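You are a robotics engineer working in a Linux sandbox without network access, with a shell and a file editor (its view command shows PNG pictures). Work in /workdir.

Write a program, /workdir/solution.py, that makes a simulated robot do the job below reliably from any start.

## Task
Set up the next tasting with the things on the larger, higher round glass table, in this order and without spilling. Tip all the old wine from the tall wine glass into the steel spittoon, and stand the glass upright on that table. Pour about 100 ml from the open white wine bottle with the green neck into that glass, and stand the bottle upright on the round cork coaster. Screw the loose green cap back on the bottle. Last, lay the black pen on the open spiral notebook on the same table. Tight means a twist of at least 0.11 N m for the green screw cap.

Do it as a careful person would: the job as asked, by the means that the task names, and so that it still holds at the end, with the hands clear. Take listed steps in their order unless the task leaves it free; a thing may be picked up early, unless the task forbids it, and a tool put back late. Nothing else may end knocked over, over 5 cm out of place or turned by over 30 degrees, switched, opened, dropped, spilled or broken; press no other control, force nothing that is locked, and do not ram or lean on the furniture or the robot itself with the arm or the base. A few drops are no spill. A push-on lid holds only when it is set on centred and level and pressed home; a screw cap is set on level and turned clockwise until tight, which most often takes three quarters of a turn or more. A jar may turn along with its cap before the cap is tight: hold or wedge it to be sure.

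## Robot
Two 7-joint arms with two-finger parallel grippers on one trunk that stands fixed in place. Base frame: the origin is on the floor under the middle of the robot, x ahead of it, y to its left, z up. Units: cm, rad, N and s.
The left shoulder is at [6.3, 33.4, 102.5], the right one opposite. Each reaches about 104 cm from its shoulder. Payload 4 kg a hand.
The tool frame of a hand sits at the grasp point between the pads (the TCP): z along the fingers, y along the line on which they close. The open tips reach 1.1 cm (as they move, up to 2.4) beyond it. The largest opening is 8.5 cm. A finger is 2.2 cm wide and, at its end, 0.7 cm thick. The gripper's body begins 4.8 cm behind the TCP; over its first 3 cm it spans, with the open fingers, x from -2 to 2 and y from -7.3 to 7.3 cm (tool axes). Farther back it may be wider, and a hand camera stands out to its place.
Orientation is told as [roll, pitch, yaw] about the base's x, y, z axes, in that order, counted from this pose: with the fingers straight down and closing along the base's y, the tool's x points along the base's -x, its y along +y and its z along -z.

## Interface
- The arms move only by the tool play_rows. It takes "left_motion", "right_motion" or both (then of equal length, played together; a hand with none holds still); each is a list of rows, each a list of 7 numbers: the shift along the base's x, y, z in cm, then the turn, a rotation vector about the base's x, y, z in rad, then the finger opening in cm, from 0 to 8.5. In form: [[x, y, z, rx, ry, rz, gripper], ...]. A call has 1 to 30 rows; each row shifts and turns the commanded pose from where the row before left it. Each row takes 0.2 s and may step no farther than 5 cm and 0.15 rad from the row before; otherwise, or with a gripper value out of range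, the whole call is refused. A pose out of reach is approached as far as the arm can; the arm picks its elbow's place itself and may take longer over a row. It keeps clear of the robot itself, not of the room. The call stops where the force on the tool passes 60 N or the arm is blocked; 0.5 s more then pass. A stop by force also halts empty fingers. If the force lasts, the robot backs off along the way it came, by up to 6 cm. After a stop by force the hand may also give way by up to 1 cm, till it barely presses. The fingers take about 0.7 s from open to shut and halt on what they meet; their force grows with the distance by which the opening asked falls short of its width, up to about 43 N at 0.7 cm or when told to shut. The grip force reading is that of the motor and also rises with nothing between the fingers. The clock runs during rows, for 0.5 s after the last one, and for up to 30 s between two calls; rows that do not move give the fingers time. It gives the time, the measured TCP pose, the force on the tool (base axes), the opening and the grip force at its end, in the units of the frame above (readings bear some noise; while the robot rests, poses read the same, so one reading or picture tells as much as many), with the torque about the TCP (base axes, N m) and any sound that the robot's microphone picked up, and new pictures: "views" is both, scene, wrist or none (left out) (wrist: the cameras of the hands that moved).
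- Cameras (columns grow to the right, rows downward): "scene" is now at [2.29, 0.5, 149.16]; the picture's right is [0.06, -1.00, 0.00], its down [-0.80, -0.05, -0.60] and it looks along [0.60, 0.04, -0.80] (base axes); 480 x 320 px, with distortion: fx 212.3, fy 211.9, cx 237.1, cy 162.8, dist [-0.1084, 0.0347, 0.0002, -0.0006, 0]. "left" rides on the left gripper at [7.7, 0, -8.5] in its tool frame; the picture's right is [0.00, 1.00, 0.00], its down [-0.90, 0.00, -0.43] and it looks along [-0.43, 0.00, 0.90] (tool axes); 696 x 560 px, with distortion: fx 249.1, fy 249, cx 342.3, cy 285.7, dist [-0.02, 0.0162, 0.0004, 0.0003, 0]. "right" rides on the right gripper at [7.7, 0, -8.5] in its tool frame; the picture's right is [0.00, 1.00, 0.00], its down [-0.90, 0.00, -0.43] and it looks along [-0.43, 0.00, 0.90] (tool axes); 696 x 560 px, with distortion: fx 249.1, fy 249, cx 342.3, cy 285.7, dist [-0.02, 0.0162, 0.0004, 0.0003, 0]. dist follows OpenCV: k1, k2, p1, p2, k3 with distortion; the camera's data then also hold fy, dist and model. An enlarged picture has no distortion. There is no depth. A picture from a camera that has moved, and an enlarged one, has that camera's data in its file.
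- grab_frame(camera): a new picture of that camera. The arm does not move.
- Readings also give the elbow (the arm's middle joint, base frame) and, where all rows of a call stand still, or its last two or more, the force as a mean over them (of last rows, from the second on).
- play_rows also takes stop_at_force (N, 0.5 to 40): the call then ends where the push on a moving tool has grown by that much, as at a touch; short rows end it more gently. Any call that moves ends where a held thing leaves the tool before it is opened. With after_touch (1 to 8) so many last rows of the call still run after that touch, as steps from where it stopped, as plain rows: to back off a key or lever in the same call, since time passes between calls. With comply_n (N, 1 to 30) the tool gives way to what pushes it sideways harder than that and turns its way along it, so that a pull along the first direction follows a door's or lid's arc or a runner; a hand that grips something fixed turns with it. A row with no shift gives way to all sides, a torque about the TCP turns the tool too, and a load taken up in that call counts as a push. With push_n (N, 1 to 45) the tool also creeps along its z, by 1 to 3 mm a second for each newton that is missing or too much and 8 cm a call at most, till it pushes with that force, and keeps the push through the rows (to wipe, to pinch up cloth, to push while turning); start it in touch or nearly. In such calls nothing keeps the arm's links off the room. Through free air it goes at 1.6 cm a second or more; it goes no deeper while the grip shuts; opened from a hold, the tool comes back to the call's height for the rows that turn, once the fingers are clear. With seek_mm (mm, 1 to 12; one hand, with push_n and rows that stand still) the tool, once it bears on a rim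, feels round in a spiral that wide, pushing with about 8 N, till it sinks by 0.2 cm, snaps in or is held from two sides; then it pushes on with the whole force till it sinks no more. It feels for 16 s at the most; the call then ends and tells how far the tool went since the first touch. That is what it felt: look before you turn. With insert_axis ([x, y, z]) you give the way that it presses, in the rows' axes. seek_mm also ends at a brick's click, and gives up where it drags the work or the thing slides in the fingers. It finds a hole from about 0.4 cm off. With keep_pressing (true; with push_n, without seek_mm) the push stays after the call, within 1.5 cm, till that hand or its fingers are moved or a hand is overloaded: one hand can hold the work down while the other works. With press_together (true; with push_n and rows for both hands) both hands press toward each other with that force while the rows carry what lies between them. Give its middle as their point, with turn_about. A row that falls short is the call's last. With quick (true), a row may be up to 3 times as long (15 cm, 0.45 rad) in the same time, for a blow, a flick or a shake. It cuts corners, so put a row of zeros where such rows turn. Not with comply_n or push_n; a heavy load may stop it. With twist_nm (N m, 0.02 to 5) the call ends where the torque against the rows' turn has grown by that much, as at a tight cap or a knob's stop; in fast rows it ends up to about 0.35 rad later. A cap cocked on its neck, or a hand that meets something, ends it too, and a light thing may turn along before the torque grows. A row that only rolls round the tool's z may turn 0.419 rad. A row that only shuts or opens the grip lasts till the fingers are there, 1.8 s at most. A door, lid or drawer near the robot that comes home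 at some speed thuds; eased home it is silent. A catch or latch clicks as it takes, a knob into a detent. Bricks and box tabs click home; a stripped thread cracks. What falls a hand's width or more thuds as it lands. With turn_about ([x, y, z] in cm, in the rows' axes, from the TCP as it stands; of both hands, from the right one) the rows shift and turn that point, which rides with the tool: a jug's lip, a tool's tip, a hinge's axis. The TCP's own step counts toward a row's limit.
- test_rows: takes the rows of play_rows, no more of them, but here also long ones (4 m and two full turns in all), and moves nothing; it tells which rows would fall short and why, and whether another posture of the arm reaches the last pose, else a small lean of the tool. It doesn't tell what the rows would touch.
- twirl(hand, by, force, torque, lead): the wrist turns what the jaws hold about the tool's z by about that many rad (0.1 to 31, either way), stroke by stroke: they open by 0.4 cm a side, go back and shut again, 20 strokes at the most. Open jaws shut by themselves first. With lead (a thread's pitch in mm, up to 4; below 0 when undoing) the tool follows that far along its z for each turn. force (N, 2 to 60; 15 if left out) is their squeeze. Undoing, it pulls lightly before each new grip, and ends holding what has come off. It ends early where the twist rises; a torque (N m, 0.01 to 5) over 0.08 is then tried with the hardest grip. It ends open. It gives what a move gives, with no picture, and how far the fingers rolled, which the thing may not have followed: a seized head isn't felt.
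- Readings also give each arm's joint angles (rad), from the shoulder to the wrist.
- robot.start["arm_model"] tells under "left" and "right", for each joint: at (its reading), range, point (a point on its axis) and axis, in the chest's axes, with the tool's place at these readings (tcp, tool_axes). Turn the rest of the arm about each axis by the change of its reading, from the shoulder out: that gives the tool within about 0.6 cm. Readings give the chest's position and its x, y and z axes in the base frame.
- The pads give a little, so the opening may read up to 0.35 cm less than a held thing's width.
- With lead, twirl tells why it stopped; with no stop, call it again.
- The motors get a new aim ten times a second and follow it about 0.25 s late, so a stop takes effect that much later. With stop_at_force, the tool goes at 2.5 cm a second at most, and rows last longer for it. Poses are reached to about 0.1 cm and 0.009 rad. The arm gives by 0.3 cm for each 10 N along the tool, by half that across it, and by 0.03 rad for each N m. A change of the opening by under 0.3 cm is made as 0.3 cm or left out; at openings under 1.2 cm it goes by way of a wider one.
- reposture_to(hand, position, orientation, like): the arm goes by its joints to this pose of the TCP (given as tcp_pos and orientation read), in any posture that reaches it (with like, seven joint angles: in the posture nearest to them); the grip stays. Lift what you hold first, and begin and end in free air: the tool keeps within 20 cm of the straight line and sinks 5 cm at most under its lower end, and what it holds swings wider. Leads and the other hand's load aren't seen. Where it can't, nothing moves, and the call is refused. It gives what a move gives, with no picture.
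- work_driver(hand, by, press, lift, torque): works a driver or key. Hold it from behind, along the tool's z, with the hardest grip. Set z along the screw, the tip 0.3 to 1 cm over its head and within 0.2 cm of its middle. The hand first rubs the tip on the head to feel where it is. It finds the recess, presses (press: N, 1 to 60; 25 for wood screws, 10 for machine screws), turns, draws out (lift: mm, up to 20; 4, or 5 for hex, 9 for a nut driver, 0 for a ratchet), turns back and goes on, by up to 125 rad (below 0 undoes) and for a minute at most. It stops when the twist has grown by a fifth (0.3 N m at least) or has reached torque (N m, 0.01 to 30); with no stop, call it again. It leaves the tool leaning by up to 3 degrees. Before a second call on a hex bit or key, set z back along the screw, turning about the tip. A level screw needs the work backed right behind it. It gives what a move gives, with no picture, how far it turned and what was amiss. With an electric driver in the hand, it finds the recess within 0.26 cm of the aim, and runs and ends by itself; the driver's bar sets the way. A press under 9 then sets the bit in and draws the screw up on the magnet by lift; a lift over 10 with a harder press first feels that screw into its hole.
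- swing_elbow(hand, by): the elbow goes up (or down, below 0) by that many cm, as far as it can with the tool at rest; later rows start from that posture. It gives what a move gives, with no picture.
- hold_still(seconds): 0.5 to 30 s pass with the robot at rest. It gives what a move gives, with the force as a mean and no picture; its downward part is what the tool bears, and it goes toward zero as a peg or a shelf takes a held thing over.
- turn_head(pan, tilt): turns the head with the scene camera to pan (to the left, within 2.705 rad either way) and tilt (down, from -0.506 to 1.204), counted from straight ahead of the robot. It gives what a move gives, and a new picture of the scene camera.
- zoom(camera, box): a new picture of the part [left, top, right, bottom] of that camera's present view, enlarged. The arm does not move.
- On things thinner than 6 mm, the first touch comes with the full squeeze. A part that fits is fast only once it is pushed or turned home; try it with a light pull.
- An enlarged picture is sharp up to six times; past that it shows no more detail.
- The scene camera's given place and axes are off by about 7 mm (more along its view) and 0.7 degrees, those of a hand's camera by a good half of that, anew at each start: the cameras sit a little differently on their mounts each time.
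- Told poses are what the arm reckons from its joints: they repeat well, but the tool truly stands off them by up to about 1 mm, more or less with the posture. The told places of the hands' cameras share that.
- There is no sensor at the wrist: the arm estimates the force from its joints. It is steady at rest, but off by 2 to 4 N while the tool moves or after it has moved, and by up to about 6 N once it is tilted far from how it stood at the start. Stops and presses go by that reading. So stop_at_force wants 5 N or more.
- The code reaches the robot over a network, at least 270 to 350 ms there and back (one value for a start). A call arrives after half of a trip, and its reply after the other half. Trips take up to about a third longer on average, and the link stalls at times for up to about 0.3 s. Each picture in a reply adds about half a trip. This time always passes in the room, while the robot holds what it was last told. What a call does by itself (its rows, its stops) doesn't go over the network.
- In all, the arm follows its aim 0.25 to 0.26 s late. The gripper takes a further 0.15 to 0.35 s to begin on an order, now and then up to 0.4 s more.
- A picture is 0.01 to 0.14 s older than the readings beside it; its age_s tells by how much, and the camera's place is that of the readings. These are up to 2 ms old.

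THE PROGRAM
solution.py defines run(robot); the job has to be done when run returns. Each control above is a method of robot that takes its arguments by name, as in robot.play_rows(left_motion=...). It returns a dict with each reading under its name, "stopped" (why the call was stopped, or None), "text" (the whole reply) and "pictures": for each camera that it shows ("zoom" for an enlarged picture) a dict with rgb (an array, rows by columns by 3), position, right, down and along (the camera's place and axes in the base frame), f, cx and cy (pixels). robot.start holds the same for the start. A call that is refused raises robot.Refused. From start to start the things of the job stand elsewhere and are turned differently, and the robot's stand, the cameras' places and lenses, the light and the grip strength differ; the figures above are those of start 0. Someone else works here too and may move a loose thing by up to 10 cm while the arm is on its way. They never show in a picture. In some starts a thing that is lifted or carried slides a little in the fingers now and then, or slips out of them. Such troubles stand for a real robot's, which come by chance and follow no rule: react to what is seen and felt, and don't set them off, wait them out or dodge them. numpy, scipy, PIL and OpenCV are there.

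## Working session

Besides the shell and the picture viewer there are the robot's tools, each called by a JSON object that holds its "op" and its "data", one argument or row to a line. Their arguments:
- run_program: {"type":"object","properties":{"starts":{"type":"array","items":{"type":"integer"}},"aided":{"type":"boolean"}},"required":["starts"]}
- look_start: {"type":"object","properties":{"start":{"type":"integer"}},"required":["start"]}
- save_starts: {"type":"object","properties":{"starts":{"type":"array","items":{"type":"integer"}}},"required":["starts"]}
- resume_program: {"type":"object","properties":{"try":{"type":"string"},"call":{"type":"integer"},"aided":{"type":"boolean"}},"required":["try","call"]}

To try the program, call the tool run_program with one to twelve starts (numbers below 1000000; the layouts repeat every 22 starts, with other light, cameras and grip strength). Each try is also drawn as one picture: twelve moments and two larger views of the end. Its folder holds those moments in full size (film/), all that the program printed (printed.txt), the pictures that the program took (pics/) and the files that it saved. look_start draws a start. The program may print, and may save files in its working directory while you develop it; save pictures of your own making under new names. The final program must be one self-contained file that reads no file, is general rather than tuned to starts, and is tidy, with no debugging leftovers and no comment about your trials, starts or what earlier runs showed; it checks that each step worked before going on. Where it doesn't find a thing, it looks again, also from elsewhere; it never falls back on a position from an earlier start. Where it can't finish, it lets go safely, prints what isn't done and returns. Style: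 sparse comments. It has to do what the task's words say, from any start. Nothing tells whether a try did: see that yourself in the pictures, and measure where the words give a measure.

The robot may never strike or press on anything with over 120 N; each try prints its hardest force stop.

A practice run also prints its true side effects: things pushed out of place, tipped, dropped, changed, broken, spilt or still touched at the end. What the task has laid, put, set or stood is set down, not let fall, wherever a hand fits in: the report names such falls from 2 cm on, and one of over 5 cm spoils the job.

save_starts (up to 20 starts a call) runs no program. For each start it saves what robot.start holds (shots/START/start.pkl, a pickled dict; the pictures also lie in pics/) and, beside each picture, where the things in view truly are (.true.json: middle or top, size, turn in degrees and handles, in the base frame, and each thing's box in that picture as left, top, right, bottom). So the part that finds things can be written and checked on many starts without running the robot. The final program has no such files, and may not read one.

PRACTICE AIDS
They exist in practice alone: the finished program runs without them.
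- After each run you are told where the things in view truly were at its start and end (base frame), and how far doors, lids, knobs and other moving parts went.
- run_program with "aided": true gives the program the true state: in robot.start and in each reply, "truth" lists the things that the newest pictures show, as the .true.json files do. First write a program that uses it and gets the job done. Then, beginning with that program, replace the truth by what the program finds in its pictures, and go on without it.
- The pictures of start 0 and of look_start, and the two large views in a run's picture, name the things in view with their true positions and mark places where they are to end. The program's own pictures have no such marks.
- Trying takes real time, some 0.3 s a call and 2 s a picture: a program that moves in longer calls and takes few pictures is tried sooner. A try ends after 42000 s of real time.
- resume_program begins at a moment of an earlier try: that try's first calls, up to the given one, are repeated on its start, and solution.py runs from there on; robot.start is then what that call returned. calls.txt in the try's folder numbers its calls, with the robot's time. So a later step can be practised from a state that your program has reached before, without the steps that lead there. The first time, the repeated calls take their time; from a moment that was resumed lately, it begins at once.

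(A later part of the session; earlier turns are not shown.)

```bash
cd /workdir && cat dev/src/10_head.py dev/src/20_arm.py
```

```text
"""Sets up a wine tasting: empty the glass, pour 100 ml, cap the bottle, lay down the pen.

Lengths are in cm, poses are 4 x 4 matrices in the base frame.
"""
from collections import namedtuple
from itertools import product

import cv2
import numpy as np
from numpy.linalg import inv, norm
from scipy.spatial.transform import Rotation

HANDS = ('left', 'right')
CAMERAS = ('scene', *HANDS)
UP = np.array([0., 0., 1.])
TOOL_ZERO = np.diag([-1., 1., -1.])
OPEN, GIVE = 8.5, .03

TABLE_Z, TABLE_R = 66.0, 27.35
COASTER_R, COASTER_H = 5.0, 0.6
CAP_R, CAP_H = 1.58, 1.8
GLASS_H, FOOT_R, RIM_R = 22.9, 4.15, 2.8
BOTTLE_H, BOTTLE_R, NECK_R, MOUTH_R = 31.4, 3.65, 1.5, 1.35
SLEEVE = (26.5, 30.1)
SPITTOON_H, SPITTOON_R, SPITTOON_FOOT_R = 20.8, 6.15, 5.4
PEN_LENGTH, PEN_R = 14.0, 0.55
BOOK_SIZE, PAGE_H, COVER_H = (31.0, 21.0), 0.8, 0.4

# Upright things as stacked cylinders: radius, bottom, top.
SHAPES = {
    'glass': [(FOOT_R, 0, .5), (.7, .5, 9.5), (2.4, 9.5, 10.7), (4.3, 10.7, 15), (3.9, 15, 19), (3.4, 19, GLASS_H)],
    'bottle': [(BOTTLE_R, 0, 22.5), (3.1, 22.5, 24), (2.2, 24, 25.3), (1.6, 25.3, BOTTLE_H + .3)],
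    'spittoon': [(r, 3.5 * i, 3.5 * (i + 1)) for i, r in enumerate((5.75, 6, 6.15, 6.25, 6.35, 6.35))],
    'cap': [(CAP_R, 0, CAP_H)],
    'coaster': [(COASTER_R, 0, COASTER_H)],
}
# Inside of the wine glass: height, radius.
BOWL = np.array([(9.6, 0), (9.75, .7), (10.5, 1.9), (11.3, 3.2), (11.9, 3.85), (12.6, 4.15), (13.2, 4.17),
                 (14, 4.1), (GLASS_H, 2.7)])
LEVELS = np.arange(BOWL[0, 0], 15, .02)
RADII = np.interp(LEVELS, *BOWL.T)
VOLUMES = np.cumsum(np.pi * RADII ** 2 * .02)
# Cylinders to keep out of (x, y, radius, bottom, top): the robot's stand, and the furniture round the table.
STAND = [(0, 0, 8, 0, 160), (-983.5, 0, 1000, 0, 74.5)]
FURNITURE = [(-6, 52, 5.5, 0, 87), (7, 53, 5, 0, 73), (1038, 0, 1000, 0, 115), (0, -1075, 1000, 0, 95)]
# How far a camera's given place (cm) and axes (rad) may be off, and how sharply a thing's edges are defined.
MOUNT_ERROR = {name: (.6 if name in HANDS else 1) * np.array([.4, .4, .7, .009, .009, .009]) for name in CAMERAS}
EDGE_ERROR = {'table': .08, 'spittoon': .12, 'glass': .07, 'notebook': .2, 'fingers': .015}
# How far a single view may be off beyond that, as the arms stand off their readings differently in each posture.
DRIFT = {name: np.array([.05, .05, .05, .004, .004, .002]) * (1 if name in HANDS else .6) for name in CAMERAS}
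# How far a fit may shift (cm) and turn (rad) the things that do not just slide about.
FREEDOM = {'spittoon': (3, 3, .5, .1, .1, 0), 'pen': (3, 3, 0, 0, 0, .3), 'notebook': (3, 3, 0, 0, 0, .3)}
# The same in the fingers (tool frame), then first guesses: slides along the thing, and pivots (degrees) in the jaws.
PLAY = {'bottle': ((1.5, .2, .5, 0, .1, .02), (0, -2.5, -5), (0, -12, 12)),
        'glass': ((1, .15, .4, 0, .08, .02), (0, -1.5, 2.5), (0, -12, 12)),
        'cap': ((.5, .5, .2, 0, 0, 0), (0,), (0,))}
# The share of a thing's outline that must show as edges for it to count as seen.
SUPPORT = {'spittoon': .45, 'bottle': .5, 'coaster': .5, 'notebook': .5, 'glass': .33, 'cap': .45, 'pen': .3}
# Places to look from, beside the table's middle: ahead, outward, up, and the camera's side.
VANTAGES = [(-9, 21, 45, 50), (3, 14, 43, 10), (-20, 16, 43, 110)]
# The opening with which the fingers come to a thing, and the one that they read when they hold it.
GRASPS = {'glass': (4.5, .6), 'bottle': (OPEN, 7.15), 'cap': (5.2, 3.15), 'pen': (2.6, 1.05), 'spittoon': (3., .7)}
GLASS_GRASP, BOTTLE_GRASP, CAP_GRASP = 6.3, 12., 2.7
HOVER, BACK_OFF = 3.5, 9.
# How far out from the shoulder an arm holds the bottle without sagging.
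BOTTLE_REACH = 76.
# Pouring: ml wanted and by how much less will do, the bottle's range of tilt, and how long the wine runs on (s).
MEASURE, SHORTFALL = 100., 11.
FIRST_TILT, LAST_TILT, POUR_LAG = 72., 97., 1.
TABLE_COLOUR = np.array([135., 168., 180.])


class Trouble(Exception):
    """A step went wrong in a way that another attempt may mend."""


class GiveUp(Exception):
    """The job cannot be finished."""


# ---------------------------------------------------------------- geometry

def unit(v):
    v = np.asarray(v, float)
    return v / norm(v, axis=-1, keepdims=True)


def heading(degrees):
    a = np.radians(degrees)
    return np.stack([np.cos(a), np.sin(a), 0 * a], -1)


def bearing(v):
    return float(np.degrees(np.arctan2(v[1], v[0])))


def at(xy, z):
    return np.array([xy[0], xy[1], z], float)


def apart(a, b):
    return float(np.hypot(a[0] - b[0], a[1] - b[1]))


def spun(vector):
    return Rotation.from_rotvec(vector).as_matrix()


def turn(axis, degrees):
    return spun(unit(axis) * np.radians(degrees))


def pose(position, axes=np.eye(3)):
    m = np.eye(4)
    m[:3, :3], m[:3, 3] = axes, position
    return m


def shifted(m, by):
    return pose(m[:3, 3] + by, m[:3, :3])


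def rolled(m, degrees):
    return m @ pose((0, 0, 0), turn(UP, degrees))


def carry(m, points):
    return np.asarray(points) @ m[:3, :3].T + m[:3, 3]


def axes_along(z, x):
    z = unit(z)
    x = unit(x - z * (x @ z))
    return np.column_stack([x, np.cross(z, x), z])


def level_hand(yaw):
    """Fingers level and pointing along yaw, camera on top."""
    return axes_along(heading(yaw), UP)


def hanging_hand(yaw):
    """Fingers down, camera on the side of yaw."""
    return axes_along(-UP, heading(yaw))


def euler(axes):
    m = axes @ TOOL_ZERO
    yaw = np.arctan2(m[1, 0], m[0, 0])
    m = turn(UP, -np.degrees(yaw)) @ m
    return [float(np.arctan2(-m[1, 2], m[1, 1])), float(np.arctan2(-m[2, 0], m[0, 0])), float(yaw)]


def difference(a, b):
    return b[:3, 3] - a[:3, 3], Rotation.from_matrix(b[:3, :3] @ a[:3, :3].T).as_rotvec()


def trace(keys, step=2.0, swing=0.12):
    """Evenly spaced poses along straight legs between the key poses."""
    out = [keys[0][None]]
    for a, b in zip(keys, keys[1:]):
        shift, spin = difference(a, b)
        n = int(np.ceil(max(norm(shift) / step, norm(spin) / swing, 1)))
        t = np.arange(1, n + 1)[:, None] / n
        leg = np.tile(a, (n, 1, 1))
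        leg[:, :3, 3] += t * shift
        leg[:, :3, :3] = spun(t * spin) @ a[:3, :3]
        out.append(leg)
    return np.concatenate(out)


def eased(steps):
    """Shares of a way that is so many full steps long, with shorter steps at both ends."""
    n = max(1, int(np.ceil(steps)) + (2 if steps > 1 else 0))
    speed = np.minimum(3, np.minimum(np.arange(1, n + 1), np.arange(n, 0, -1)))
    return np.cumsum(speed) / speed.sum()


def fingertip(gap):
    return 2.42 - 1.32 * (gap / OPEN) ** 2.7


def hand_balls(gap):
    """Gripper, cameras and wrist as balls (x, y, z, radius) in the tool frame."""
    tip, y, bend = fingertip(gap), gap / 2, .67 - .8 * gap / OPEN
    pivot = np.array([y + 2.7, tip - 5.1])
    knuckle = np.array([3.06 + 3.18 * np.cos(bend), -8.3 + 3.18 * np.sin(bend)])
    balls = [(0, 0, -10, 3.9), (0, 0, -13.5, 4.1), (0, 0, -17, 4.3), (0, 0, -21, 4.3), (0, 0, -25, 4.5),
             (0, 0, -30, 5.4), (8.2, 0, -9.6, 2.9), (5, 0, -11, 1.6), (6.3, 0, -16.3, 2.1)]
    for s in (-1, 1):
        balls += [(x, s * (y + .35), tip - z, .5) for x in (-.65, .65) for z in (.5, 1.6)]
        balls += [(0, s * (y + .9), tip - 3.1, 1.15), (0, s * 1.6, -7.6, 2.3), (6.3, s * 2.9, -16.3, 2)]
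        balls += [(x, s * (y + .8), tip - 5, 1.1) for x in (-.9, .9)]
        balls += [(0, s * p[0], p[1], 1.35) for p in (pivot, (pivot + knuckle) / 2, knuckle)]
    return np.array(balls, float)


def shape_balls(name):
    """A thing as balls in its own frame, whose origin is the middle of its foot."""
    def ring(r, z, size, n):
        return [(*(r * heading(a))[:2], z, size) for a in np.arange(n) * 360 / n]
    if name == 'glass':
        balls = ring(FOOT_R - .3, .3, .4, 14) + ring(RIM_R - .3, GLASS_H - .4, .45, 12) + ring(2.8, 12.7, 1.55, 10)
        balls += [(0, 0, 14.5, 4.1), (0, 0, 17, 3.7), (0, 0, 19.5, 3.3), (0, 0, 10.5, 1.3)]
    elif name == 'bottle':
        balls = ring(2.7, .9, 1, 8) + [(0, 0, z, 3.7) for z in np.arange(3.6, 22, 2.2)]
        balls += [(0, 0, 24, 2.1)] + [(0, 0, z, 1.55) for z in (26, 27.3, 28.6, 29.9)] + ring(.9, 31, .5, 6)
    elif name == 'spittoon':
        balls = ring(4.5, 1, 1.1, 12) + ring(5.4, 19.9, 1.1, 14) + [(0, 0, z, 5.8 + z / 26) for z in (6, 9, 12, 14.5)]
    elif name == 'pen':
        balls = [(x, 0, PEN_R, .7) for x in np.linspace(-6.5, 6.5, 10)]
    else:
        balls = [(0, 0, CAP_H / 2, CAP_R)]
    return np.array(balls, float)


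def place_balls(poses, balls):
    centres = np.einsum('...ij,bj->...bi', poses[..., :3, :3], balls[:, :3]) + poses[..., None, :3, 3]
    return np.concatenate([centres, np.broadcast_to(balls[:, 3:], centres.shape[:-1] + (1,))], -1)


def lowest(m, balls):
    placed = place_balls(m, balls)
    return float((placed[:, 2] - placed[:, 3]).min())


def to_cylinders(balls, cylinders):
    """Least gap between the balls on the last axis but one and upright cylinders."""
    if not len(cylinders):
        return np.full(balls.shape[:-2], 99.)
    x, y, z, size = (balls[..., i, None].astype(np.float32) for i in range(4))
    cx, cy, r, bottom, top = np.asarray(cylinders, np.float32).T
    out, over = np.sqrt((x - cx) ** 2 + (y - cy) ** 2) - r, np.maximum(bottom - z, z - top)
    outside = np.sqrt(np.maximum(out, 0) ** 2 + np.maximum(over, 0) ** 2)
    return (outside + np.minimum(np.maximum(out, over), 0) - size).min((-1, -2))


def to_balls(balls, others):
    a, b = balls[..., :3], others[:, :3]
    squares = (a * a).sum(-1)[..., None] + (b * b).sum(-1) - 2 * a @ b.T
    return (np.sqrt(np.maximum(squares, 0)) - balls[..., 3:] - others[:, 3]).min((-1, -2))


class Linkage:
    """An arm's kinematics, for many postures at once."""

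    def __init__(self, model, chest):
        self.zero = np.array(model['at'])
        self.low, self.high = np.array(model['range']).T
        self.points, self.axes = carry(chest, model['point']), unit(model['axis']) @ chest[:3, :3].T
        self.tool = chest @ pose(model['tcp'], Rotation.from_matrix(np.transpose(model['tool_axes'])).as_matrix())
        self.cross = np.array([np.cross(np.eye(3), a) for a in self.axes])

    def forward(self, q):
        """Tool poses, and a point on each joint's axis with that axis."""
        d = (q - self.zero)[..., None, None]
        turns = np.eye(3) + np.sin(d) * self.cross + (1 - np.cos(d)) * (self.cross @ self.cross)
        rot, shift = np.tile(np.eye(3), (len(q), 1, 1)), np.zeros((len(q), 3))
        points, axes = np.empty((len(q), 7, 3)), np.empty((len(q), 7, 3))
        for i in range(7):
            points[:, i], axes[:, i] = rot @ self.points[i] + shift, rot @ self.axes[i]
            rot = rot @ turns[:, i]
            shift = points[:, i] - rot @ self.points[i]
        tool = np.tile(np.eye(4), (len(q), 1, 1))
        tool[:, :3, :3], tool[:, :3, 3] = rot @ self.tool[:3, :3], rot @ self.tool[:3, 3] + shift
        return tool, points, axes

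    def approach(self, q, goals):
        """One least-motion step toward the goals, as the arm takes it; also the error before it, in m and rad."""
        tool, points, axes = self.forward(q)
        jac = np.concatenate([np.cross(axes, tool[:, None, :3, 3] - points) / 100, axes], 2)
        spin = Rotation.from_matrix(goals[:, :3, :3] @ tool[:, :3, :3].transpose(0, 2, 1)).as_rotvec()
        error = np.concatenate([(goals[:, :3, 3] - tool[:, :3, 3]) / 100, spin], 1)
        free = np.ones_like(q)
        for _ in range(2):
            part = jac * free[..., None]
            dq = (part @ np.linalg.solve(part.transpose(0, 2, 1) @ part + 2e-5 * np.eye(6), error[..., None]))[..., 0]
            stuck = (q <= self.low) & (dq < 0) | (q >= self.high) & (dq > 0)
            if not stuck.any():
                break
            free[stuck] = 0
        dq *= np.minimum(1, .3 / np.abs(dq).max(1, keepdims=True).clip(1e-9))
        return np.clip(q + dq, self.low, self.high), norm(error, axis=1)

    def follow(self, q, paths):
        """Postures along each path, and the error left at each pose."""
        n = max(len(p) for p in paths)
        goals = np.array([p[np.minimum(np.arange(n), len(p) - 1)] for p in paths])
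        q = np.tile(q, (len(paths), 1))
        postures, errors = np.empty((len(paths), n, 7)), np.empty((len(paths), n))
        for k in range(n):
            for _ in range(3):
                q, errors[:, k] = self.approach(q, goals[:, k])
            postures[:, k] = q
        return postures, errors

    def spare_reach(self, poses):
        """How much farther from the shoulder the wrist could be at each of the tool's poses."""
        shoulder, elbow, wrist = self.points[1::2]
        wrists = poses[:, :3] @ np.linalg.solve(self.tool, np.append(wrist, 1))
        return norm(elbow - shoulder) + norm(wrist - elbow) - norm(wrists - shoulder, axis=1)

    def lever(self, poses):
        return norm(poses[..., :2, 3] - self.points[1, :2], axis=-1)

    def limb_balls(self, q):
        points = self.forward(q)[1]
        shoulder, elbow, wrist = points[:, 1], points[:, 3], points[:, 5]
        centres = [shoulder + t * (elbow - shoulder) for t in np.linspace(0, 1, 7)]
        centres += [elbow + t * (wrist - elbow) for t in np.linspace(.2, .8, 4)]
        centres = np.stack(centres, 1)
        return np.concatenate([centres, np.full(centres.shape[:2] + (1,), 5.4)], 2)
# ---------------------------------------------------------------- arms

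# Postures high above the table's side, alike for both arms, and one on the way between them.
HANGING = np.array([0, .3, 0, 1.35, 0, 1.49, 0])
LEVEL = np.array([-.8, .55, 0, 2.3, 1.7, -1.55, 0])
BETWEEN = np.array([-.4, .2, 0, 1.75, .85, -.05, 0])

# A stretch of motion: key poses, finger gap, balls of what is held (tool frame), and things that it may touch.
Leg = namedtuple('Leg', 'keys gap load skip', defaults=(None, ()))
Option = namedtuple('Option', 'legs cost tag', defaults=(0., None))


class Link:
    """The robot, with its latest readings."""

    def __init__(self, robot):
        self.robot, self.readings = robot, robot.start

    def __call__(self, control, **arguments):
        try:
            reply = getattr(self.robot, control)(**arguments)
        except self.robot.Refused as refusal:
            raise Trouble(f'{control} was refused: {refusal}') from refusal
        if 'left_tcp_pos' in reply:
            self.readings = reply
        return reply

    def now(self):
        return float(self.readings['time_s'])


class Arm:
    def __init__(self, link, name):
        start = link.robot.start
        self.link, self.name = link, name
        self.side = 1 if name == 'left' else -1
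        chest = pose(start['chest position'], np.transpose(start['chest axes']))
        self.linkage = Linkage(start['arm_model'][name], chest)
        self.aim, self.gap = self.pose, OPEN
        self.held, self.grip, self.width, self.burden = None, None, 0., 0.

    def reading(self, key):
        return np.array(self.link.readings[f'{self.name}_{key}'])
< truncated lines 356-380 >
...dth if self.held else self.gap

    @property
    def load(self):
        return place_balls(self.grip, shape_balls(self.held)) if self.held else None

    def balls(self, without=None):
        parts = [hand_balls(min(self.opening, OPEN))] + ([] if self.held in (None, without) else [self.load])
        return np.vstack([place_balls(self.pose, np.vstack(parts)), self.linkage.limb_balls(self.joints[None])[0]])

    def holding(self, place):
        """The tool pose that brings the held thing to that place."""
        return place @ inv(self.grip)

    def rows(self, poses):
        return [[float(v) for v in np.concatenate(difference(a, b))] + [float(self.gap)]
                for a, b in zip([self.aim, *poses], poses)]

    def play(self, poses, **options):
        """One row for each pose. Returns whether a force or twist stop that was asked for ended it."""
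        for i in range(0, len(poses), 30):
            part = poses[i:i + 30]
            stopped = self.link('play_rows', **{f'{self.name}_motion': self.rows(part)}, **options)['stopped']
            self.aim = part[-1]
            if 'push_n' in options:
                self.aim = self.pose @ pose(options['push_n'] * GIVE * UP)
            elif self.astray() and not stopped:
                self.wait(.7)
                stopped = 'it fell short' if self.astray() else None
            if stopped:
                self.aim = self.pose
                if 'as was asked' in stopped:
                    return True
                raise Trouble(f'the {self.name} arm did not get there: {stopped}')
        return False

    def astray(self):
        shift, spin = difference(self.pose, self.aim)
        return norm(shift) > (1.6 if self.held == 'bottle' else .9) or norm(spin) > .07

    def move(self, *keys, step=3.5, swing=.12):
        """Straight legs through the key poses, each eased in and out."""
        poses = []
        for a, b in zip([self.aim, *keys], keys):
            shift, spin = difference(a, b)
            length = max(norm(shift) / step, norm(spin) / swing)
            if length < 1e-3:
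                continue
            leg = [pose(a[:3, 3] + t * shift, spun(t * spin) @ a[:3, :3]) for t in eased(length)]
            if len(poses) + len(leg) > 30:
                self.play(poses)
                poses = []
            poses += leg
        self.play(poses)

    def travel(self, keys):
        """Moves through the key poses; with the bottle slowly, so as to stop if it slides down onto something."""
        if self.held != 'bottle':
            return self.move(*keys)
        path, stops = list(trace([self.aim, *keys], 2, .08)[1:]), 0
        self.check_weight()
        while self.play(path, stop_at_force=6):
            self.check_weight()
            passed = np.argmin([norm(np.concatenate(difference(self.aim, p)) * np.repeat([1, 25], 3)) for p in path])
            path, stops = path[passed + 1:] or path[-1:], stops + 1
            if stops > 8:
                raise Trouble(f'something is in the way of the {self.held}')
        self.check_weight()

    def check_weight(self):
        if self.weight < self.burden - 6.5:
            self.move(shifted(self.aim, HOVER * UP), step=1)
            self.burden = self.weight
            raise Trouble(f'the weight of the {self.held} was no longer on the hand')

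    def feel(self, depths, force):
        """Creeps down through the depths until it touches something; returns whether it did."""
        return self.play([shifted(self.aim, -depth * UP) for depth in depths], stop_at_force=force)

    def fingers(self, gap):
        self.gap = gap
        self.link('play_rows', **{f'{self.name}_motion': self.rows([self.aim])})
        return self.opening

    def wait(self, seconds):
        self.link('hold_still', seconds=seconds)

    def can_play(self, keys):
        keys = keys if len(keys) <= 30 else [keys[int(i)] for i in np.linspace(0, len(keys) - 1, 30)]
        try:
            return 'every row is in reach' in self.link('test_rows', **{f'{self.name}_motion': self.rows(keys)})['text']
        except Trouble:
            return True

    def posture_pose(self, q):
        return self.linkage.forward(q[None])[0][0]

    def posture_for(self, goal, seed):
        postures, errors = self.linkage.follow(seed, [trace([self.posture_pose(seed), goal, goal])])
        return postures[0, -1] if errors[0, -1] < .004 else None

    def take_posture(self, q):
        goal = self.posture_pose(q)
        reply = self.link('reposture_to', hand=self.name, position=goal[:3, 3].tolist(),
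                          orientation=euler(goal[:3, :3]), like=q.tolist())
        self.aim = self.pose
        if reply['stopped']:
            raise Trouble(f'the {self.name} arm was stopped: {reply["stopped"]}')


class Planner:
    """Picks motions that keep clear of everything and that the joints can follow."""

    def __init__(self, arms, scene):
        self.arms, self.scene = arms, scene
        self.random = np.random.default_rng(0)

    def partner(self, arm):
        return self.arms[HANDS[arm.name == 'left']]

    def other_arm(self, arm, skip):
        return np.array([[0, 0, -99., 0]]) if 'arm' in skip else self.partner(arm).balls()

    def gauge(self, arm, gap, load=None, skip=()):
        """A function that gives the clearance of the hand and its load at many poses."""
        hand, other = hand_balls(gap), self.other_arm(arm, skip)
        tall = np.vstack([self.scene.cylinders(skip), self.scene.room(), (6, 33, 6, 0, 108), (6, -33, 6, 0, 108)])
        flat = self.scene.flat_cylinders(skip)
        balls = hand if load is None else np.vstack([hand, load])
        low = len(hand) if 'table' in skip else len(balls)

        def clearance(poses):
            placed = place_balls(poses, balls)
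            gaps = np.minimum(to_cylinders(placed, tall), to_cylinders(placed[:, :low], flat) + .5)
            near = other[to_balls(other[:, None], place_balls(poses[::3], np.array([[0, 0, -12, 26.]]))[:, 0]) < 6]
            return np.minimum(gaps, to_balls(placed, near) - 2) if len(near) else gaps
        return clearance

    @staticmethod
    def crowding(gaps):
        return float((np.maximum(0, 3 - gaps) ** 2).sum() + 6 * max(0, 2 - gaps.min()) ** 2)

    def strain(self, arm, paths, skip=(), lead_in=None, seed=None):
        """What each path costs the joints; infinite where they cannot follow it or a limb hits something."""
        postures, errors = arm.linkage.follow(arm.joints if seed is None else seed, paths)
        solid = np.vstack([self.scene.cylinders(), self.scene.room(), self.scene.flat_cylinders()[:1]])
        other, costs = self.other_arm(arm, skip), []
        for i, path in enumerate(paths):
            part = slice(lead_in[i] if lead_in else 0, len(path))
            q = postures[i, part]
            limbs = arm.linkage.limb_balls(q[::2])
            gap = min(to_cylinders(limbs, solid).min(), to_balls(limbs, other).min() - 2)
            margin = np.minimum(q - arm.linkage.low, arm.linkage.high - q)
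            margin[:, 3] = np.minimum(margin[:, 3] + .1, q[:, 3] - .25)
            margin = np.minimum(margin.min(1), np.abs(q[:, 5]))
            bad = errors[i, part].max() > .004 or gap < .5
            costs.append(np.inf if bad else 400 * max(0, .25 - margin.min()) ** 2 + 2 * max(0, 4 - gap) ** 2)
        return np.array(costs)

    def rank(self, arm, options, enough=6, seed=None):
        """The options that can be done, coming from the present posture or from the seed; best first."""
        gauges, rated, start = {}, [], arm.aim if seed is None else arm.posture_pose(seed)
        for option in options:
            cost, paths = option.cost, []
            for leg in option.legs:
                key = (leg.gap, id(leg.load), leg.skip)
                if key not in gauges:
                    gauges[key] = self.gauge(arm, *leg[1:])
                paths.append(trace(leg.keys, 1.5))
                gaps = gauges[key](paths[-1])
                cost += self.crowding(gaps) if gaps.min() >= .25 else np.inf
                if cost == np.inf:
                    break
            else:
                rated.append((cost, option, np.concatenate(paths)))
        rated.sort(key=lambda r: r[0])
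        ranked = []
        for i in range(0, len(rated), 40):
            batch = rated[i:i + 40]
            if len(ranked) >= enough and batch[0][0] > ranked[enough - 1].cost:
                break
            leads = [trace([start, path[0]], 3, .2) for _, _, path in batch]
            strains = self.strain(arm, [np.concatenate([lead, r[2]]) for lead, r in zip(leads, batch)],
                                  batch[0][1].legs[0].skip, [len(lead) for lead in leads], seed)
            ranked += [r[1]._replace(cost=r[0] + s) for r, s in zip(batch, strains) if s < np.inf]
            ranked.sort(key=lambda o: o.cost)
        return ranked[:enough]

    def detour(self, arm, goal):
        """Random points on a way to the goal, and the share of the turn that is done at each."""
        rnd = self.random
        a, b = arm.aim[:3, 3], goal[:3, 3]
        cruise = max(a[2], b[2]) + rnd.choice([0, rnd.uniform(0, 8), rnd.uniform(0, 40)])
        spread = rnd.choice([0, 3, 8])
        first, last = (at(p[:2] + rnd.normal(0, spread, 2), cruise if rnd.random() < .7 else rnd.uniform(p[2], cruise))
                       for p in (a, b))
        middle = at((first + last)[:2] / 2 + rnd.normal(0, rnd.choice([0, 6, 14]), 2), max(first[2], last[2]))
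        aside = a + rnd.choice([0, 3, 6]) * heading(rnd.uniform(0, 360)) + rnd.uniform(0, 1.5) * UP
        inward = rnd.choice([0, rnd.uniform(0, 20)]) * unit(at(arm.linkage.points[1] - middle, 0))
        points = np.array([aside, first + inward / 2, middle + inward, last + inward / 2])
        return points, np.array([0, 0, rnd.choice([0, .5, .5, 1]), 1])

    def routes(self, arm, goal):
        """Ways to the goal that keep clear of everything, best first."""
        start = arm.aim
        clearance = self.gauge(arm, arm.span, arm.load)

        def room(poses):
            strength = BOTTLE_REACH + 3 - arm.linkage.lever(poses) if arm.held == 'bottle' else np.inf
            return np.minimum(np.minimum(clearance(poses), arm.linkage.spare_reach(poses)), strength)
        ends = room(np.array([start, goal])) - .15
        if arm.linkage.spare_reach(goal[None])[0] < 0:
            return
        spin = difference(start, goal)[1]
        floor = (-np.inf, -np.inf, min(start[2, 3], goal[2, 3]) if arm.held else -np.inf)

        def rate(points, shares):
            keys = [start] + [pose(np.maximum(p, floor), spun(s * spin) @ start[:3, :3])
                              for p, s in zip(points, shares)] + [goal]
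            path = trace(keys)
            gaps, steps = room(path), np.arange(len(path))
            least = np.minimum(1.5, np.minimum(ends[0] + .15 * steps, ends[1] + .15 * steps[::-1]))
            height = (path[:, 2, 3] - floor[2]).sum() if arm.held == 'spittoon' else 0
            cost = self.crowding(gaps) + len(path) / 2 + height + 1e4 * (gaps < least).any()
            return cost, points, shares, keys[1:], gaps.min()

        found = [rate([], [])]
        if found[0][4] > 3:
            yield [found[0][3]]
        found += [rate(*self.detour(arm, goal)) for _ in range(120)]
        for spread in (4, 2, 1):
            found.sort(key=lambda f: f[0])
            found += [rate(f[1] + self.random.normal(0, spread, (4, 3)) * (self.random.random((4, 1)) < .5), f[2])
                      for f in found[:6] if len(f[1]) for _ in range(7)]
        found = sorted((f for f in found if f[0] < 1e4), key=lambda f: f[0])
        for i in range(0, len(found), 30):
            yield [f[3] for f in found[i:i + 30]]

    def go(self, arm, goal, then=()):
        """Moves to the goal so that the key poses in `then` can follow. Returns False, unmoved, if it finds no way."""
        for ways in self.routes(arm, goal):
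            strains = self.strain(arm, [trace([arm.aim, *keys, *then]) for keys in ways])
            for i in np.argsort(strains + .3 * np.arange(len(ways)))[:2]:
                if strains[i] < np.inf and arm.can_play([*ways[i], *then]):
                    arm.travel(ways[i])
                    return True
        return False

    def begin(self, arm, options, what, rest=None):
        """Moves to the beginning of the best option, and returns that option.

        With a rest posture, it makes room with the other hand and comes by way of that posture if need be.
        """
        remedies = [lambda: None]
        if rest is not None:
            remedies = [lambda: self.ready(arm, rest), lambda: self.retreat(self.partner(arm)),
                        lambda: self.park(arm, rest)]
        for remedy in remedies:
            remedy()
            for option in self.rank(arm, options):
                keys = [key for leg in option.legs for key in leg.keys]
                if self.go(arm, keys[0], keys[1:]):
                    return option
        raise Trouble(f'there is no clear way to {what}')

    def glide(self, arm, posture):
        """Moves the tool as it goes when the joints turn evenly. Returns False, unmoved, if that is not clear."""
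        poses = arm.linkage.forward(np.linspace(arm.joints, posture, 300))[0]
        turns = Rotation.from_matrix(poses[1:, :3, :3] @ poses[:-1, :3, :3].transpose(0, 2, 1)).magnitude()
        length = np.cumsum(np.maximum(norm(np.diff(poses[:, :3, 3], axis=0), axis=1) / 3.8, turns / .12))
        path = poses[1:][np.searchsorted(length, eased(length[-1]) * length[-1] - 1e-9)]
        gaps = self.gauge(arm, arm.span, arm.load)(path)
        if (gaps < np.minimum(3, gaps[0] - .1)).any() or self.strain(arm, [path])[0] == np.inf:
            return False
        arm.play(path)
        return True

    def retreat(self, arm):
        """Takes the hand to the place of its rest posture, after rising first if things are in the way."""
        here, there = arm.aim, arm.posture_pose(arm.rest)
        if max(norm(d) for d in difference(here, there)) < .1 or self.glide(arm, arm.rest):
            return
        for above in (pose(at(p[:2, 3], there[2, 3] + 4), here[:3, :3]) for p in (here, there)):
            if self.go(arm, above) and self.glide(arm, arm.rest):
                return
        if not self.go(arm, there) and arm.aim[2, 3] < there[2, 3]:
            raise Trouble(f'there is no clear way back for the {arm.name} hand')

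    def park(self, arm, rest):
        """Takes the arm, elbow and all, to a rest posture."""
        self.retreat(arm)
        if arm.rest is not rest:
            arm.take_posture(BETWEEN)
        if np.abs(arm.joints - rest).max() > .2:
            arm.take_posture(rest)

    def ready(self, arm, rest):
        """Bends the wrist the way that it is bent in that rest posture."""
        if arm.rest is not rest:
            self.park(arm, rest)
```

```bash
cd /workdir && cat dev/src/50_steps.py dev/src/60_job.py
```

```text
# ---------------------------------------------------------------- handling

class Handler:
    """Looking round, taking things and putting them down."""

    def __init__(self, robot):
        self.link = Link(robot)
        self.arms = {name: Arm(self.link, name) for name in HANDS}
        self.left, self.right = self.arms.values()
        self.cameras = Cameras(self.link, self.arms)
        self.scene = Scene(self.cameras)
        self.planner = Planner(self.arms, self.scene)

    def holder(self, name):
        return next((arm for arm in self.arms.values() if arm.held == name), None)

    def go_above(self, vantage):
        """Takes the free hands to a vantage point over the table."""
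        ahead, aside, height, yaw = VANTAGES[vantage]
        for arm in self.arms.values():
            goal = pose(self.scene.spot('table') + (ahead, aside * arm.side, height), hanging_hand(yaw * arm.side))
            posture = None if arm.held else arm.posture_for(goal, HANGING)
            if posture is not None and not (arm.rest is HANGING and self.planner.glide(arm, posture)):
                self.planner.park(arm, HANGING)
                self.planner.glide(arm, posture)

    def survey(self):
        """Finds the table and the things on it, and with them how the cameras really sit."""
        scene, landmarks = self.scene, ['spittoon', 'bottle', 'coaster']
        self.cameras.find_fingers()
        scene.find_table(list(self.cameras.wide.values()))
        views = scene.overview()
        for vantage in range(len(VANTAGES)):
            self.go_above(vantage)
            views += scene.overview()
            for name in landmarks:
                scene.places[name] = scene.candidates(name, views)[0]
            scene.fit(['table', *landmarks], views, (2, 1.5, 1, .6, .4, .3), calibrate=True)
            missing = [name for name in SUPPORT if not scene.find(name, views)]
            scene.fit([name for name in ('table', *SHAPES) if name not in missing], views, (.35, .3), calibrate=True)
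            if not set(missing) - {'pen'}:
                return
            views = views[-3:]
        raise Trouble(f'the {missing[0]} cannot be found')

    def locate(self, name):
        """Looks whether anything has been moved; if this thing is not seen, looks for it from other places."""
        self.scene.watch()
        views = []
        for vantage in range(len(VANTAGES)):
            if name in self.scene.lost:
                self.go_above(vantage)
                views += self.scene.overview()
                self.scene.find(name, views)
        if name in self.scene.lost:
            raise Trouble(f'the {name} cannot be found')

    def arrive(self, arm, options, what, rest=None):
        """Moves to the beginning of the best option, and makes sure that nothing has changed on the way."""
        option = self.planner.begin(arm, options, what, rest)
        self.check_grip(arm)
        moved = self.scene.watch()
        if moved:
            raise Trouble(f'the {moved[0]} has been moved')
        return option

    def take(self, arm, name, options, rest):
        """Each option has a leg from a place to look from to the grasp, and one that lifts."""
        scene, (arm.gap, width) = self.scene, GRASPS[name]
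        planned = scene.places[name]
        reach, lift = self.arrive(arm, options, f'the {name}', rest).legs[:2]
        scene.inspect(name, [arm.name, 'scene'])
        mend = scene.places[name] @ inv(planned)
        arm.move(*(mend @ key for key in reach.keys), step=1.5)
        arm.width = arm.fingers(0)
        if abs(arm.width - width) > min(.4, .75 * width):
            arm.fingers(GRASPS[name][0])
            arm.move(mend @ reach.keys[0], step=1.5)
            scene.lost.add(name)
            raise Trouble(f'the fingers missed the {name}')
        arm.held, arm.grip = name, inv(arm.pose) @ scene.places.pop(name)
        if name != 'spittoon':
            arm.grip[1, 3] -= carry(arm.grip, UP * inv(arm.grip)[2, 3])[1]
        arm.move(*(mend @ key for key in lift.keys[1:]), step=1.2)
        arm.burden = arm.weight
        self.check_grip(arm)

    def check_grip(self, arm):
        name = arm.held
        if name and arm.opening < arm.width - min(.4, arm.width / 2):
            self.let_go(arm, TABLE_Z)
            self.scene.lost.add(name)
            raise Trouble(f'the {name} slipped out of the fingers')

    def lower(self, arm, surface):
        """Lowers the held thing until the surface bears it."""
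        touched = np.inf
        for _ in range(5):
            near = max(0, (arm.aim @ arm.grip)[2, 3] - surface - .8)
            if not arm.feel([*np.arange(.4, near, .4), *(near + np.arange(.15, 2.2, .15))], 7):
                break
            above = (arm.pose @ arm.grip)[2, 3] - surface
            if above < .35 or touched - above < .3:
                return
            touched = above
        arm.move(shifted(arm.aim, 3 * UP), step=1)
        raise Trouble(f'the {arm.held} met nothing to stand on')

    def let_go(self, arm, surface):
        """Opens the fingers and draws them off."""
        name, place = arm.held, arm.pose @ arm.grip
        arm.fingers(GRASPS[name][0])
        arm.held = None
        self.scene.places[name] = pose(at(place[:2, 3], surface), turn(UP, bearing(place[:3, 0])))
        arm.move(arm.aim @ pose((0, 0, -BACK_OFF)), step=2.5)

    def take_from_side(self, arm, name, height, pitches):
        place, (gap, width), options = self.scene.places[name], GRASPS[name], []
        nearest = min(self.scene.cylinders([name]), key=lambda c: apart(c, place[:2, 3]) - c[2])
        lift = HOVER * UP + .9 * unit(at(place[:2, 3] - nearest[:2], 0))
        for yaw, pitch in product(range(-120, 121, 8), pitches):
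            grasp = pose(place[:3, 3] + height * UP, level_hand(yaw) @ turn((0, -1, 0), pitch))
            options.append(Option([Leg([grasp @ pose((0, 0, -BACK_OFF)), grasp], gap, None, (name,)),
                                   Leg([grasp, shifted(grasp, lift)], width, None, (name,))]))
        self.take(arm, name, options, LEVEL)

    def bring(self, arm, spots, surface, skip=(), turns=range(-176, 181, 8), hover=HOVER):
        """Carries the held thing to just above the best of the spots, each given with its cost."""
        name, load, options = arm.held, arm.load, []
        yaw = bearing((arm.aim @ arm.grip)[:3, 0])
        for (cost, spot), by in product(spots, turns):
            down = arm.holding(pose(at(spot, surface), turn(UP, yaw + by)))
            if down[0, 2] > -.6:
                legs = [Leg([shifted(down, hover * UP), down], arm.width, load, ('table', *skip)),
                        Leg([down, down @ pose((0, 0, -BACK_OFF))], GRASPS[name][0], None, skip)]
                options.append(Option(legs, cost + abs(by) / 30))
        self.arrive(arm, options, f'a place for the {name}', arm.rest)

    def stand(self, arm, spots, **how):
        self.bring(arm, spots, TABLE_Z, **how)
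        self.lower(arm, TABLE_Z)
        self.let_go(arm, TABLE_Z)

    def room_at(self, spots, foot, belly, skip=()):
        """The gaps that a thing with these radii would keep at the spots: to flat things, and to tall ones."""
        spots = np.pad(spots, ((0, 0), (0, 1)))[:, None]
        return (to_cylinders(spots + (0, 0, .5, foot), self.scene.flat_cylinders()[1:]),
                to_cylinders(spots + (0, 0, 14, belly), self.scene.cylinders(skip)))

    def free_spots(self, foot, belly, cost, skip=()):
        """The cheapest free spots on the table, each with its cost."""
        chart = Chart(self.scene.spot('table'), TABLE_R, TABLE_Z, .4)
        spots = chart.points[chart.radius < TABLE_R - foot - 1]
        low, tall = self.room_at(spots, foot, belly, skip)
        costs, found = cost(spots) + np.maximum(0, 3 - tall) ** 2, []
        for i in np.flatnonzero((low > .3) & (tall > .8))[np.argsort(costs[(low > .3) & (tall > .8)])]:
            if all(apart(spots[i], other) > .5 + .3 * len(found) for _, other in found):
                found.append((costs[i], spots[i]))
            if len(found) == 10:
                break
        return found

    def put_down(self, arm, room=1.5):
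        """Stands what a hand holds on the nearest free spot."""
        radius = PEN_LENGTH / 2 if arm.held == 'pen' else max(r for r, _, _ in SHAPES[arm.held])
        here = arm.aim[:3, 3]
        self.stand(arm, self.free_spots(radius + .5, radius + room, lambda spots: norm(spots - here, axis=1)))
# ---------------------------------------------------------------- the job

def tipped(lip, towards, degrees, height, radius, yaw):
    """The place of a vessel, turned by yaw and tipped towards a bearing, whose rim has its lowest point at lip."""
    tilt = turn(heading(towards + 90), degrees)
    return pose(lip - tilt @ (radius * heading(towards) + height * UP), tilt @ turn(UP, yaw))


def tipping_legs(grip, places, gap, load, skip):
    """From upright through the places; the first swing is about the hand."""
    keys = [place @ inv(grip) for place in places]
    upright = Rotation.align_vectors([UP], [places[0][:3, 2]])[0].as_matrix()
    return [Leg([pose(keys[0][:3, 3], upright @ keys[0][:3, :3]), *keys], gap, load, skip)]


def bottle_over(glass, towards, tilt, yaw):
    over = 1.3 + 3.3 * max(0, np.tan(np.radians(90 - tilt)))
    return tipped(glass + .4 * heading(towards) + (GLASS_H + over) * UP, towards, tilt, BOTTLE_H, MOUTH_R, yaw)


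def likeness(a, b):
    """How alike the patterns in two brightness maps are, from -1 to 1."""
    a, b = np.diff(a, axis=1), np.diff(b, axis=1)
    both = np.isfinite(a + b)
    return np.corrcoef(a[both], b[both])[0, 1] if both.sum() > 300 else np.nan


def still_wine(view, foot):
    """How much wine is at rest in the glass, by the bright line where it meets the near wall; 0 if there is none."""
    facing = heading(bearing(view.position - foot) + np.arange(-58, 59, 2))
    colours, _ = view.sample(foot + LEVELS[:, None, None] * UP + RADII[:, None, None] * facing)
    light = np.log(colours[..., :2] + 25).mean(-1)
    line = np.minimum(light[5:-5] - light[:-10], light[5:-5] - light[10:]).clip(-.1, .1).mean(1) * (LEVELS[5:-5] > 10.5)
    return float(VOLUMES[5 + line.argmax()]) if line.max() > .02 else 0.


class Gauge:
    """Reads the wine in the glass while it runs, from a resting camera, by how far up the bowl's looks have changed."""

    def __init__(self, view, foot, volume):
        across = np.arange(-5, 5, .08)
        self.distance, self.eye = apart(view.position, foot), view.position[2] - foot[2]
        self.points = foot + LEVELS[:, None, None] * UP + across[:, None] * heading(bearing(foot - view.position) + 90)
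        self.bowl = (abs(across) < .85 * RADII[:, None]) & (VOLUMES >= volume)[:, None]
        self.beside = abs(across) > RADII[:, None] + .4
        self.volume, self.before = volume, self.patch(view)

    def patch(self, view):
        return np.log(view.sample(self.points, .05)[0] + 25)

    def read(self, view):
        change = self.patch(view) - self.before
        change = norm(change - np.median(change[self.beside], 0), axis=-1)
        top = np.cumsum((np.clip(change / .08 - 1.2, -1, 1) * self.bowl).sum(1)).argmax()
        far_edge = self.eye - (self.eye - LEVELS[top] + .04) * (1 + RADII[top] / self.distance)
        return max(self.volume, float(np.interp(far_edge, LEVELS, VOLUMES)))


class Tasting(Handler):
    """The steps of the job. Each may be begun again after a Trouble."""

    def __init__(self, robot):
        super().__init__(robot)
        self.tippings, self.poured, self.turned, self.pen_laid = 0, 0., 0., False
        # The spittoon's home goes along with it when somebody else moves it from where it was left.
        self.spittoon_home, self.spittoon_left = np.zeros((2, 3))

    def spittoon_middle(self):
        return carry(self.scene.places['spittoon'], SPITTOON_H / 2 * UP)

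    def spittoon_spots(self, cost):
        return self.free_spots(SPITTOON_FOOT_R, SPITTOON_R + .2, cost, ['spittoon'])

    def move_spittoon(self, cost):
        """Lifts the spittoon by its rim and stands it on the free spot that costs least."""
        arm, scene = self.right, self.scene
        if not arm.held:
            self.locate('spittoon')
            place, (gap, width), options = scene.places['spittoon'], GRASPS['spittoon'], []
            if self.spittoon_left is not None:
                self.spittoon_home = self.spittoon_home + self.spittoon_middle() - self.spittoon_left
                self.spittoon_left = self.spittoon_middle()
            for (price, spot), side, way in product(self.spittoon_spots(cost)[::3], range(0, 360, 15), (-90, 90)):
                grasp = place @ pose(SPITTOON_R * heading(side) + (SPITTOON_H - 1) * UP, hanging_hand(side + way))
                down = shifted(grasp, spot - place[:3, 3])
                legs = [Leg([grasp @ pose((0, 0, -BACK_OFF)), grasp], gap, None, ('spittoon',)),
                        Leg([grasp, shifted(grasp, 2.5 * UP)], width, None, ('spittoon',)),
                        Leg([down, shifted(down, (BACK_OFF + 2) * UP)], gap, None, ('spittoon',))]
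                options.append(Option(legs, price))
            self.take(arm, 'spittoon', options, HANGING)
        self.spittoon_left = None
        self.stand(arm, self.spittoon_spots(cost), turns=[0, -10, 10], hover=2.5)
        scene.inspect('spittoon', [arm.name, 'scene'])
        self.spittoon_left = self.spittoon_middle()

    def from_home(self, spots):
        return norm((spots - self.spittoon_home)[..., :2], axis=-1)

    def straying(self, spots):
        return 3 * self.from_home(spots) + 40 * np.maximum(0, self.from_home(spots) - 3.5) ** 2

    def clear_coaster(self):
        def in_the_way():
            return apart(self.scene.spot('coaster'), self.scene.spot('spittoon')) < BOTTLE_R + SPITTOON_R + .3
        if self.right.held == 'spittoon' or in_the_way():
            self.move_spittoon(self.straying)
            if in_the_way():
                raise Trouble('the spittoon still stands on the coaster')

    def return_spittoon(self):
        if self.spittoon_left is None or self.from_home(self.spittoon_left) > 4.4:
            self.move_spittoon(self.straying)
            if self.from_home(self.spittoon_left) > 4.8:
                raise Trouble('the spittoon is not back in its place')

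    def empty_glass(self):
        arm, scene = self.right, self.scene
        if not arm.held:
            self.locate('glass')
            self.planner.ready(self.left, LEVEL)
            self.take_from_side(arm, 'glass', GLASS_GRASP, (0, 9))
        self.locate('spittoon')
        mouth, load, options = carry(scene.places['spittoon'], SPITTOON_H * UP), arm.load, []
        for towards, skew in product(range(0, 360, 15), (-90, -65, -40, 40, 65, 90)):
            yaw = towards + skew - bearing(inv(arm.grip)[:3, 2])
            places = [tipped(mouth - 1.2 * heading(towards) + (2 + max(0, 4.7 * np.tan(np.radians(98 - tilt)))) * UP,
                             towards, tilt, GLASS_H, RIM_R, yaw) for tilt in (65, 80, 96, 112, 130)]
            options.append(Option(tipping_legs(arm.grip, places, arm.width, load, ()), (90 - abs(skew)) / 8))
        keys, grip = self.arrive(arm, options, 'the spittoon', LEVEL).legs[0].keys, arm.grip
        scene.in_hand(arm, [arm.name, 'scene'], 1)
        if arm.grip is not grip:
            raise Trouble('the glass has slid in the fingers')
        scene.inspect('spittoon', CAMERAS)
        keys = [shifted(key, carry(scene.places['spittoon'], SPITTOON_H * UP) - mouth) for key in keys]
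        try:
            arm.move(*keys[:2], swing=.08)
            arm.play(trace(keys[1:], 1, .035)[1:])
            arm.wait(2.5)
        finally:
            arm.play(trace([arm.aim, *[key for key in keys if key[2, 0] >= arm.aim[2, 0] - .01][::-1]], 2, .1)[1:])
        self.check_grip(arm)
        self.tippings += 1

    def pouring_options(self, glass, grip, skip):
        load, options = place_balls(grip, shape_balls('bottle')), []
        for towards, skew in product(range(-180, 1, 12), (30, 50, 70, 90, 105)):
            yaw = towards + skew - bearing(inv(grip)[:3, 2])
            places = [bottle_over(glass, towards, tilt, yaw) for tilt in (55, FIRST_TILT, 82, LAST_TILT)]
            legs = tipping_legs(grip, places, GRASPS['bottle'][1], load, skip)
            spare = BOTTLE_REACH - self.left.linkage.lever(legs[0].keys[-1])
            if spare > 0:
                options.append(Option(legs, abs(90 - skew) / 8 + 2 * max(0, 10 - spare), (towards, yaw)))
        return options

    def glass_spots(self):
        """Free spots where the bottle can get at the glass, each with a cost; best on the near right side."""
        scene = self.scene
        radii, bearings = np.array(list(product((15, 17, 19, 21.5), range(148, 300, 6)))).T
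        spots = scene.spot('table') + radii[:, None] * heading(bearings)
        low, tall = self.room_at(spots, FOOT_R, 4.3)
        costs = np.maximum(0, 4 - low) ** 2 + np.maximum(0, 7 - tall) ** 2 + 3 * np.maximum(0, abs(bearings - 232) - 42)
        costs += np.maximum(0, 17 - norm(spots - scene.spot('coaster'), axis=1)) ** 2 / 2
        grip, found = inv(pose(BOTTLE_GRASP * UP, level_hand(0))), []
        for i in np.argsort(costs):
            if low[i] > .8 and tall[i] > 1.5 and all(apart(spots[i], other) > 2.9 for _, other in found):
                pours = self.planner.rank(self.left, self.pouring_options(spots[i], grip, ('arm', 'bottle')), 2, LEVEL)
                found.append((costs[i] + (pours[-1].cost if len(pours) == 2 else np.inf), spots[i]))
            if sum(cost < np.inf for cost, _ in found) == 4:
                break
        return [(cost, spot) for cost, spot in found if cost < np.inf]

    def stand_glass(self):
        if self.right.held:
            self.scene.watch()
            self.scene.in_hand(self.right, ['right', 'scene'], 1)
            self.stand(self.right, self.glass_spots())
        else:
            self.locate('glass')
        views = [view for view in self.scene.inspect('glass', CAMERAS) if view.camera == 'right']
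        if any(still_wine(view, self.scene.spot('glass')) for view in views) and self.tippings < 2:
            self.empty_glass()
            self.stand_glass()

    def take_bottle(self):
        if self.left.held and inv(self.left.grip)[2, 3] > BOTTLE_GRASP + 4.5:
            self.put_down(self.left)
        if not self.left.held:
            self.locate('bottle')
            self.take_from_side(self.left, 'bottle', BOTTLE_GRASP, (0,))

    def watch_glass(self, towards):
        """Brings the right hand's camera beside the glass, so high that the pouring arm stays out of its background."""
        arm, scene, options = self.right, self.scene, []
        glass, camera = scene.spot('glass'), self.cameras.on_tool('right')[:3, 3]
        others = scene.cylinders(['glass']) + (0, 0, 3, 0, 0)
        for side, roll, pitch, distance in product(range(-170, -19, 10), (-90, 90), (0, 12), (22, 26)):
            axes = level_hand(side + 180) @ turn((0, -1, 0), pitch) @ turn(UP, roll)
            eye = glass + distance * heading(side) + 15 * UP
            if not hidden(eye, glass[None] + 12 * UP, np.zeros((0, 4)), others)[0]:
                cost = max(0, 45 - abs(side - towards)) + max(0, abs(side - towards) - 90) + pitch / 6 + distance / 2
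                options.append(Option([Leg([pose(eye - axes @ camera, axes)], arm.gap)], cost))
        self.planner.begin(arm, options, 'a view of the glass', LEVEL)

    def side_view(self, drift):
        bowl = around(self.scene.spot('glass'), 5, TABLE_Z + 8, TABLE_Z + GLASS_H + 6)
        view = self.scene.look(['right'], bowl, 'bottle')[0]
        view.drift = drift
        return view

    def pour(self):
        arm, scene = self.left, self.scene
        if self.poured > MEASURE - SHORTFALL:
            return
        self.take_bottle()
        self.locate('glass')
        best = self.planner.rank(arm, self.pouring_options(scene.spot('glass'), arm.grip, ('arm',)), 1)
        if not best:
            raise Trouble('there is no clear way to pour')
        self.watch_glass(best[0].tag[0])
        option = self.arrive(arm, self.pouring_options(scene.spot('glass'), arm.grip, ()), 'the glass')
        (upright, first), (towards, yaw) = option.legs[0].keys[:2], option.tag

        def tilted(degrees):
            return arm.holding(bottle_over(scene.spot('glass'), towards, degrees, yaw))
        try:
            arm.move(trace([upright, first])[-4], swing=.08)
            self.check_grip(arm)
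            drift = scene.inspect('glass', ['right', 'scene'])[0].drift
            if not scene.in_hand(arm, ['right', 'scene']):
                raise Trouble('the bottle cannot be seen in the hand')
            arm.play(trace([arm.aim, *[tilted(t) for t in (55, 64, FIRST_TILT)]], 1.2, .04)[1:])
            self.dose(arm, tilted, drift)
        finally:
            tilt = np.degrees(np.arccos((arm.aim @ arm.grip)[2, 2]))
            arm.play(trace([arm.aim, *[tilted(t) for t in (FIRST_TILT, 64, 55) if t < tilt], upright], 2, .09)[1:])

    def dose(self, arm, tilted, drift):
        """Tips the bottle little by little until the glass holds the measure."""
        glass, tilt, flow = self.scene.spot('glass'), FIRST_TILT, 0.
        gauge = Gauge(self.side_view(drift), glass, self.poured)
        while tilt < LAST_TILT:
            if flow < (7 if self.poured < 60 else 4):
                tilt += 1.3 if self.poured == gauge.volume else .7
            then = self.link.now()
            arm.play([tilted(tilt)])
            view = self.side_view(drift)
            volume = gauge.read(view)
            if volume < gauge.volume + 1.5:
                gauge = Gauge(view, glass, gauge.volume)
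                self.poured, flow = gauge.volume, 0.
                continue
            self.poured, flow = volume, max(.1, (volume - self.poured) / (self.link.now() - then))
            seconds = (MEASURE - volume) / flow - POUR_LAG
            if seconds < 1.5:
                arm.play([tilted(tilt)] * max(0, round(seconds / .2)) + [tilted(tilt - 3), tilted(tilt - 6)])
                arm.wait(1)
                view = self.side_view(drift)
                self.poured = still_wine(view, glass) or gauge.read(view)
                if self.poured > MEASURE - SHORTFALL:
                    return
                arm.play([tilted(tilt - 3)])
        raise GiveUp('the bottle is empty')

    def stand_bottle(self):
        arm, scene, surface = self.left, self.scene, TABLE_Z + COASTER_H
        self.take_bottle()
        self.locate('coaster')
        coaster = scene.spot('coaster')
        spots = [(0, coaster)] + [(25 * r, coaster + r * heading(a)) for r in (.5, 1) for a in range(0, 360, 60)]
        self.bring(arm, spots, surface, ('coaster',))
        if scene.confirm('coaster', scene.close_up('coaster', ['right', 'scene'])) is False:
            scene.lost.add('coaster')
            raise Trouble('the coaster is not where it was')
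        if apart(scene.spot('coaster'), coaster) > .3:
            arm.move(shifted(arm.aim, scene.spot('coaster') - coaster))
        self.lower(arm, surface)
        self.let_go(arm, surface)
        scene.inspect('bottle', CAMERAS)
        if not self.bottle_on_coaster():
            raise Trouble('the bottle does not stand on the coaster')

    def bottle_on_coaster(self):
        return apart(self.scene.spot('bottle'), self.scene.spot('coaster')) < COASTER_R - BOTTLE_R + .3
```

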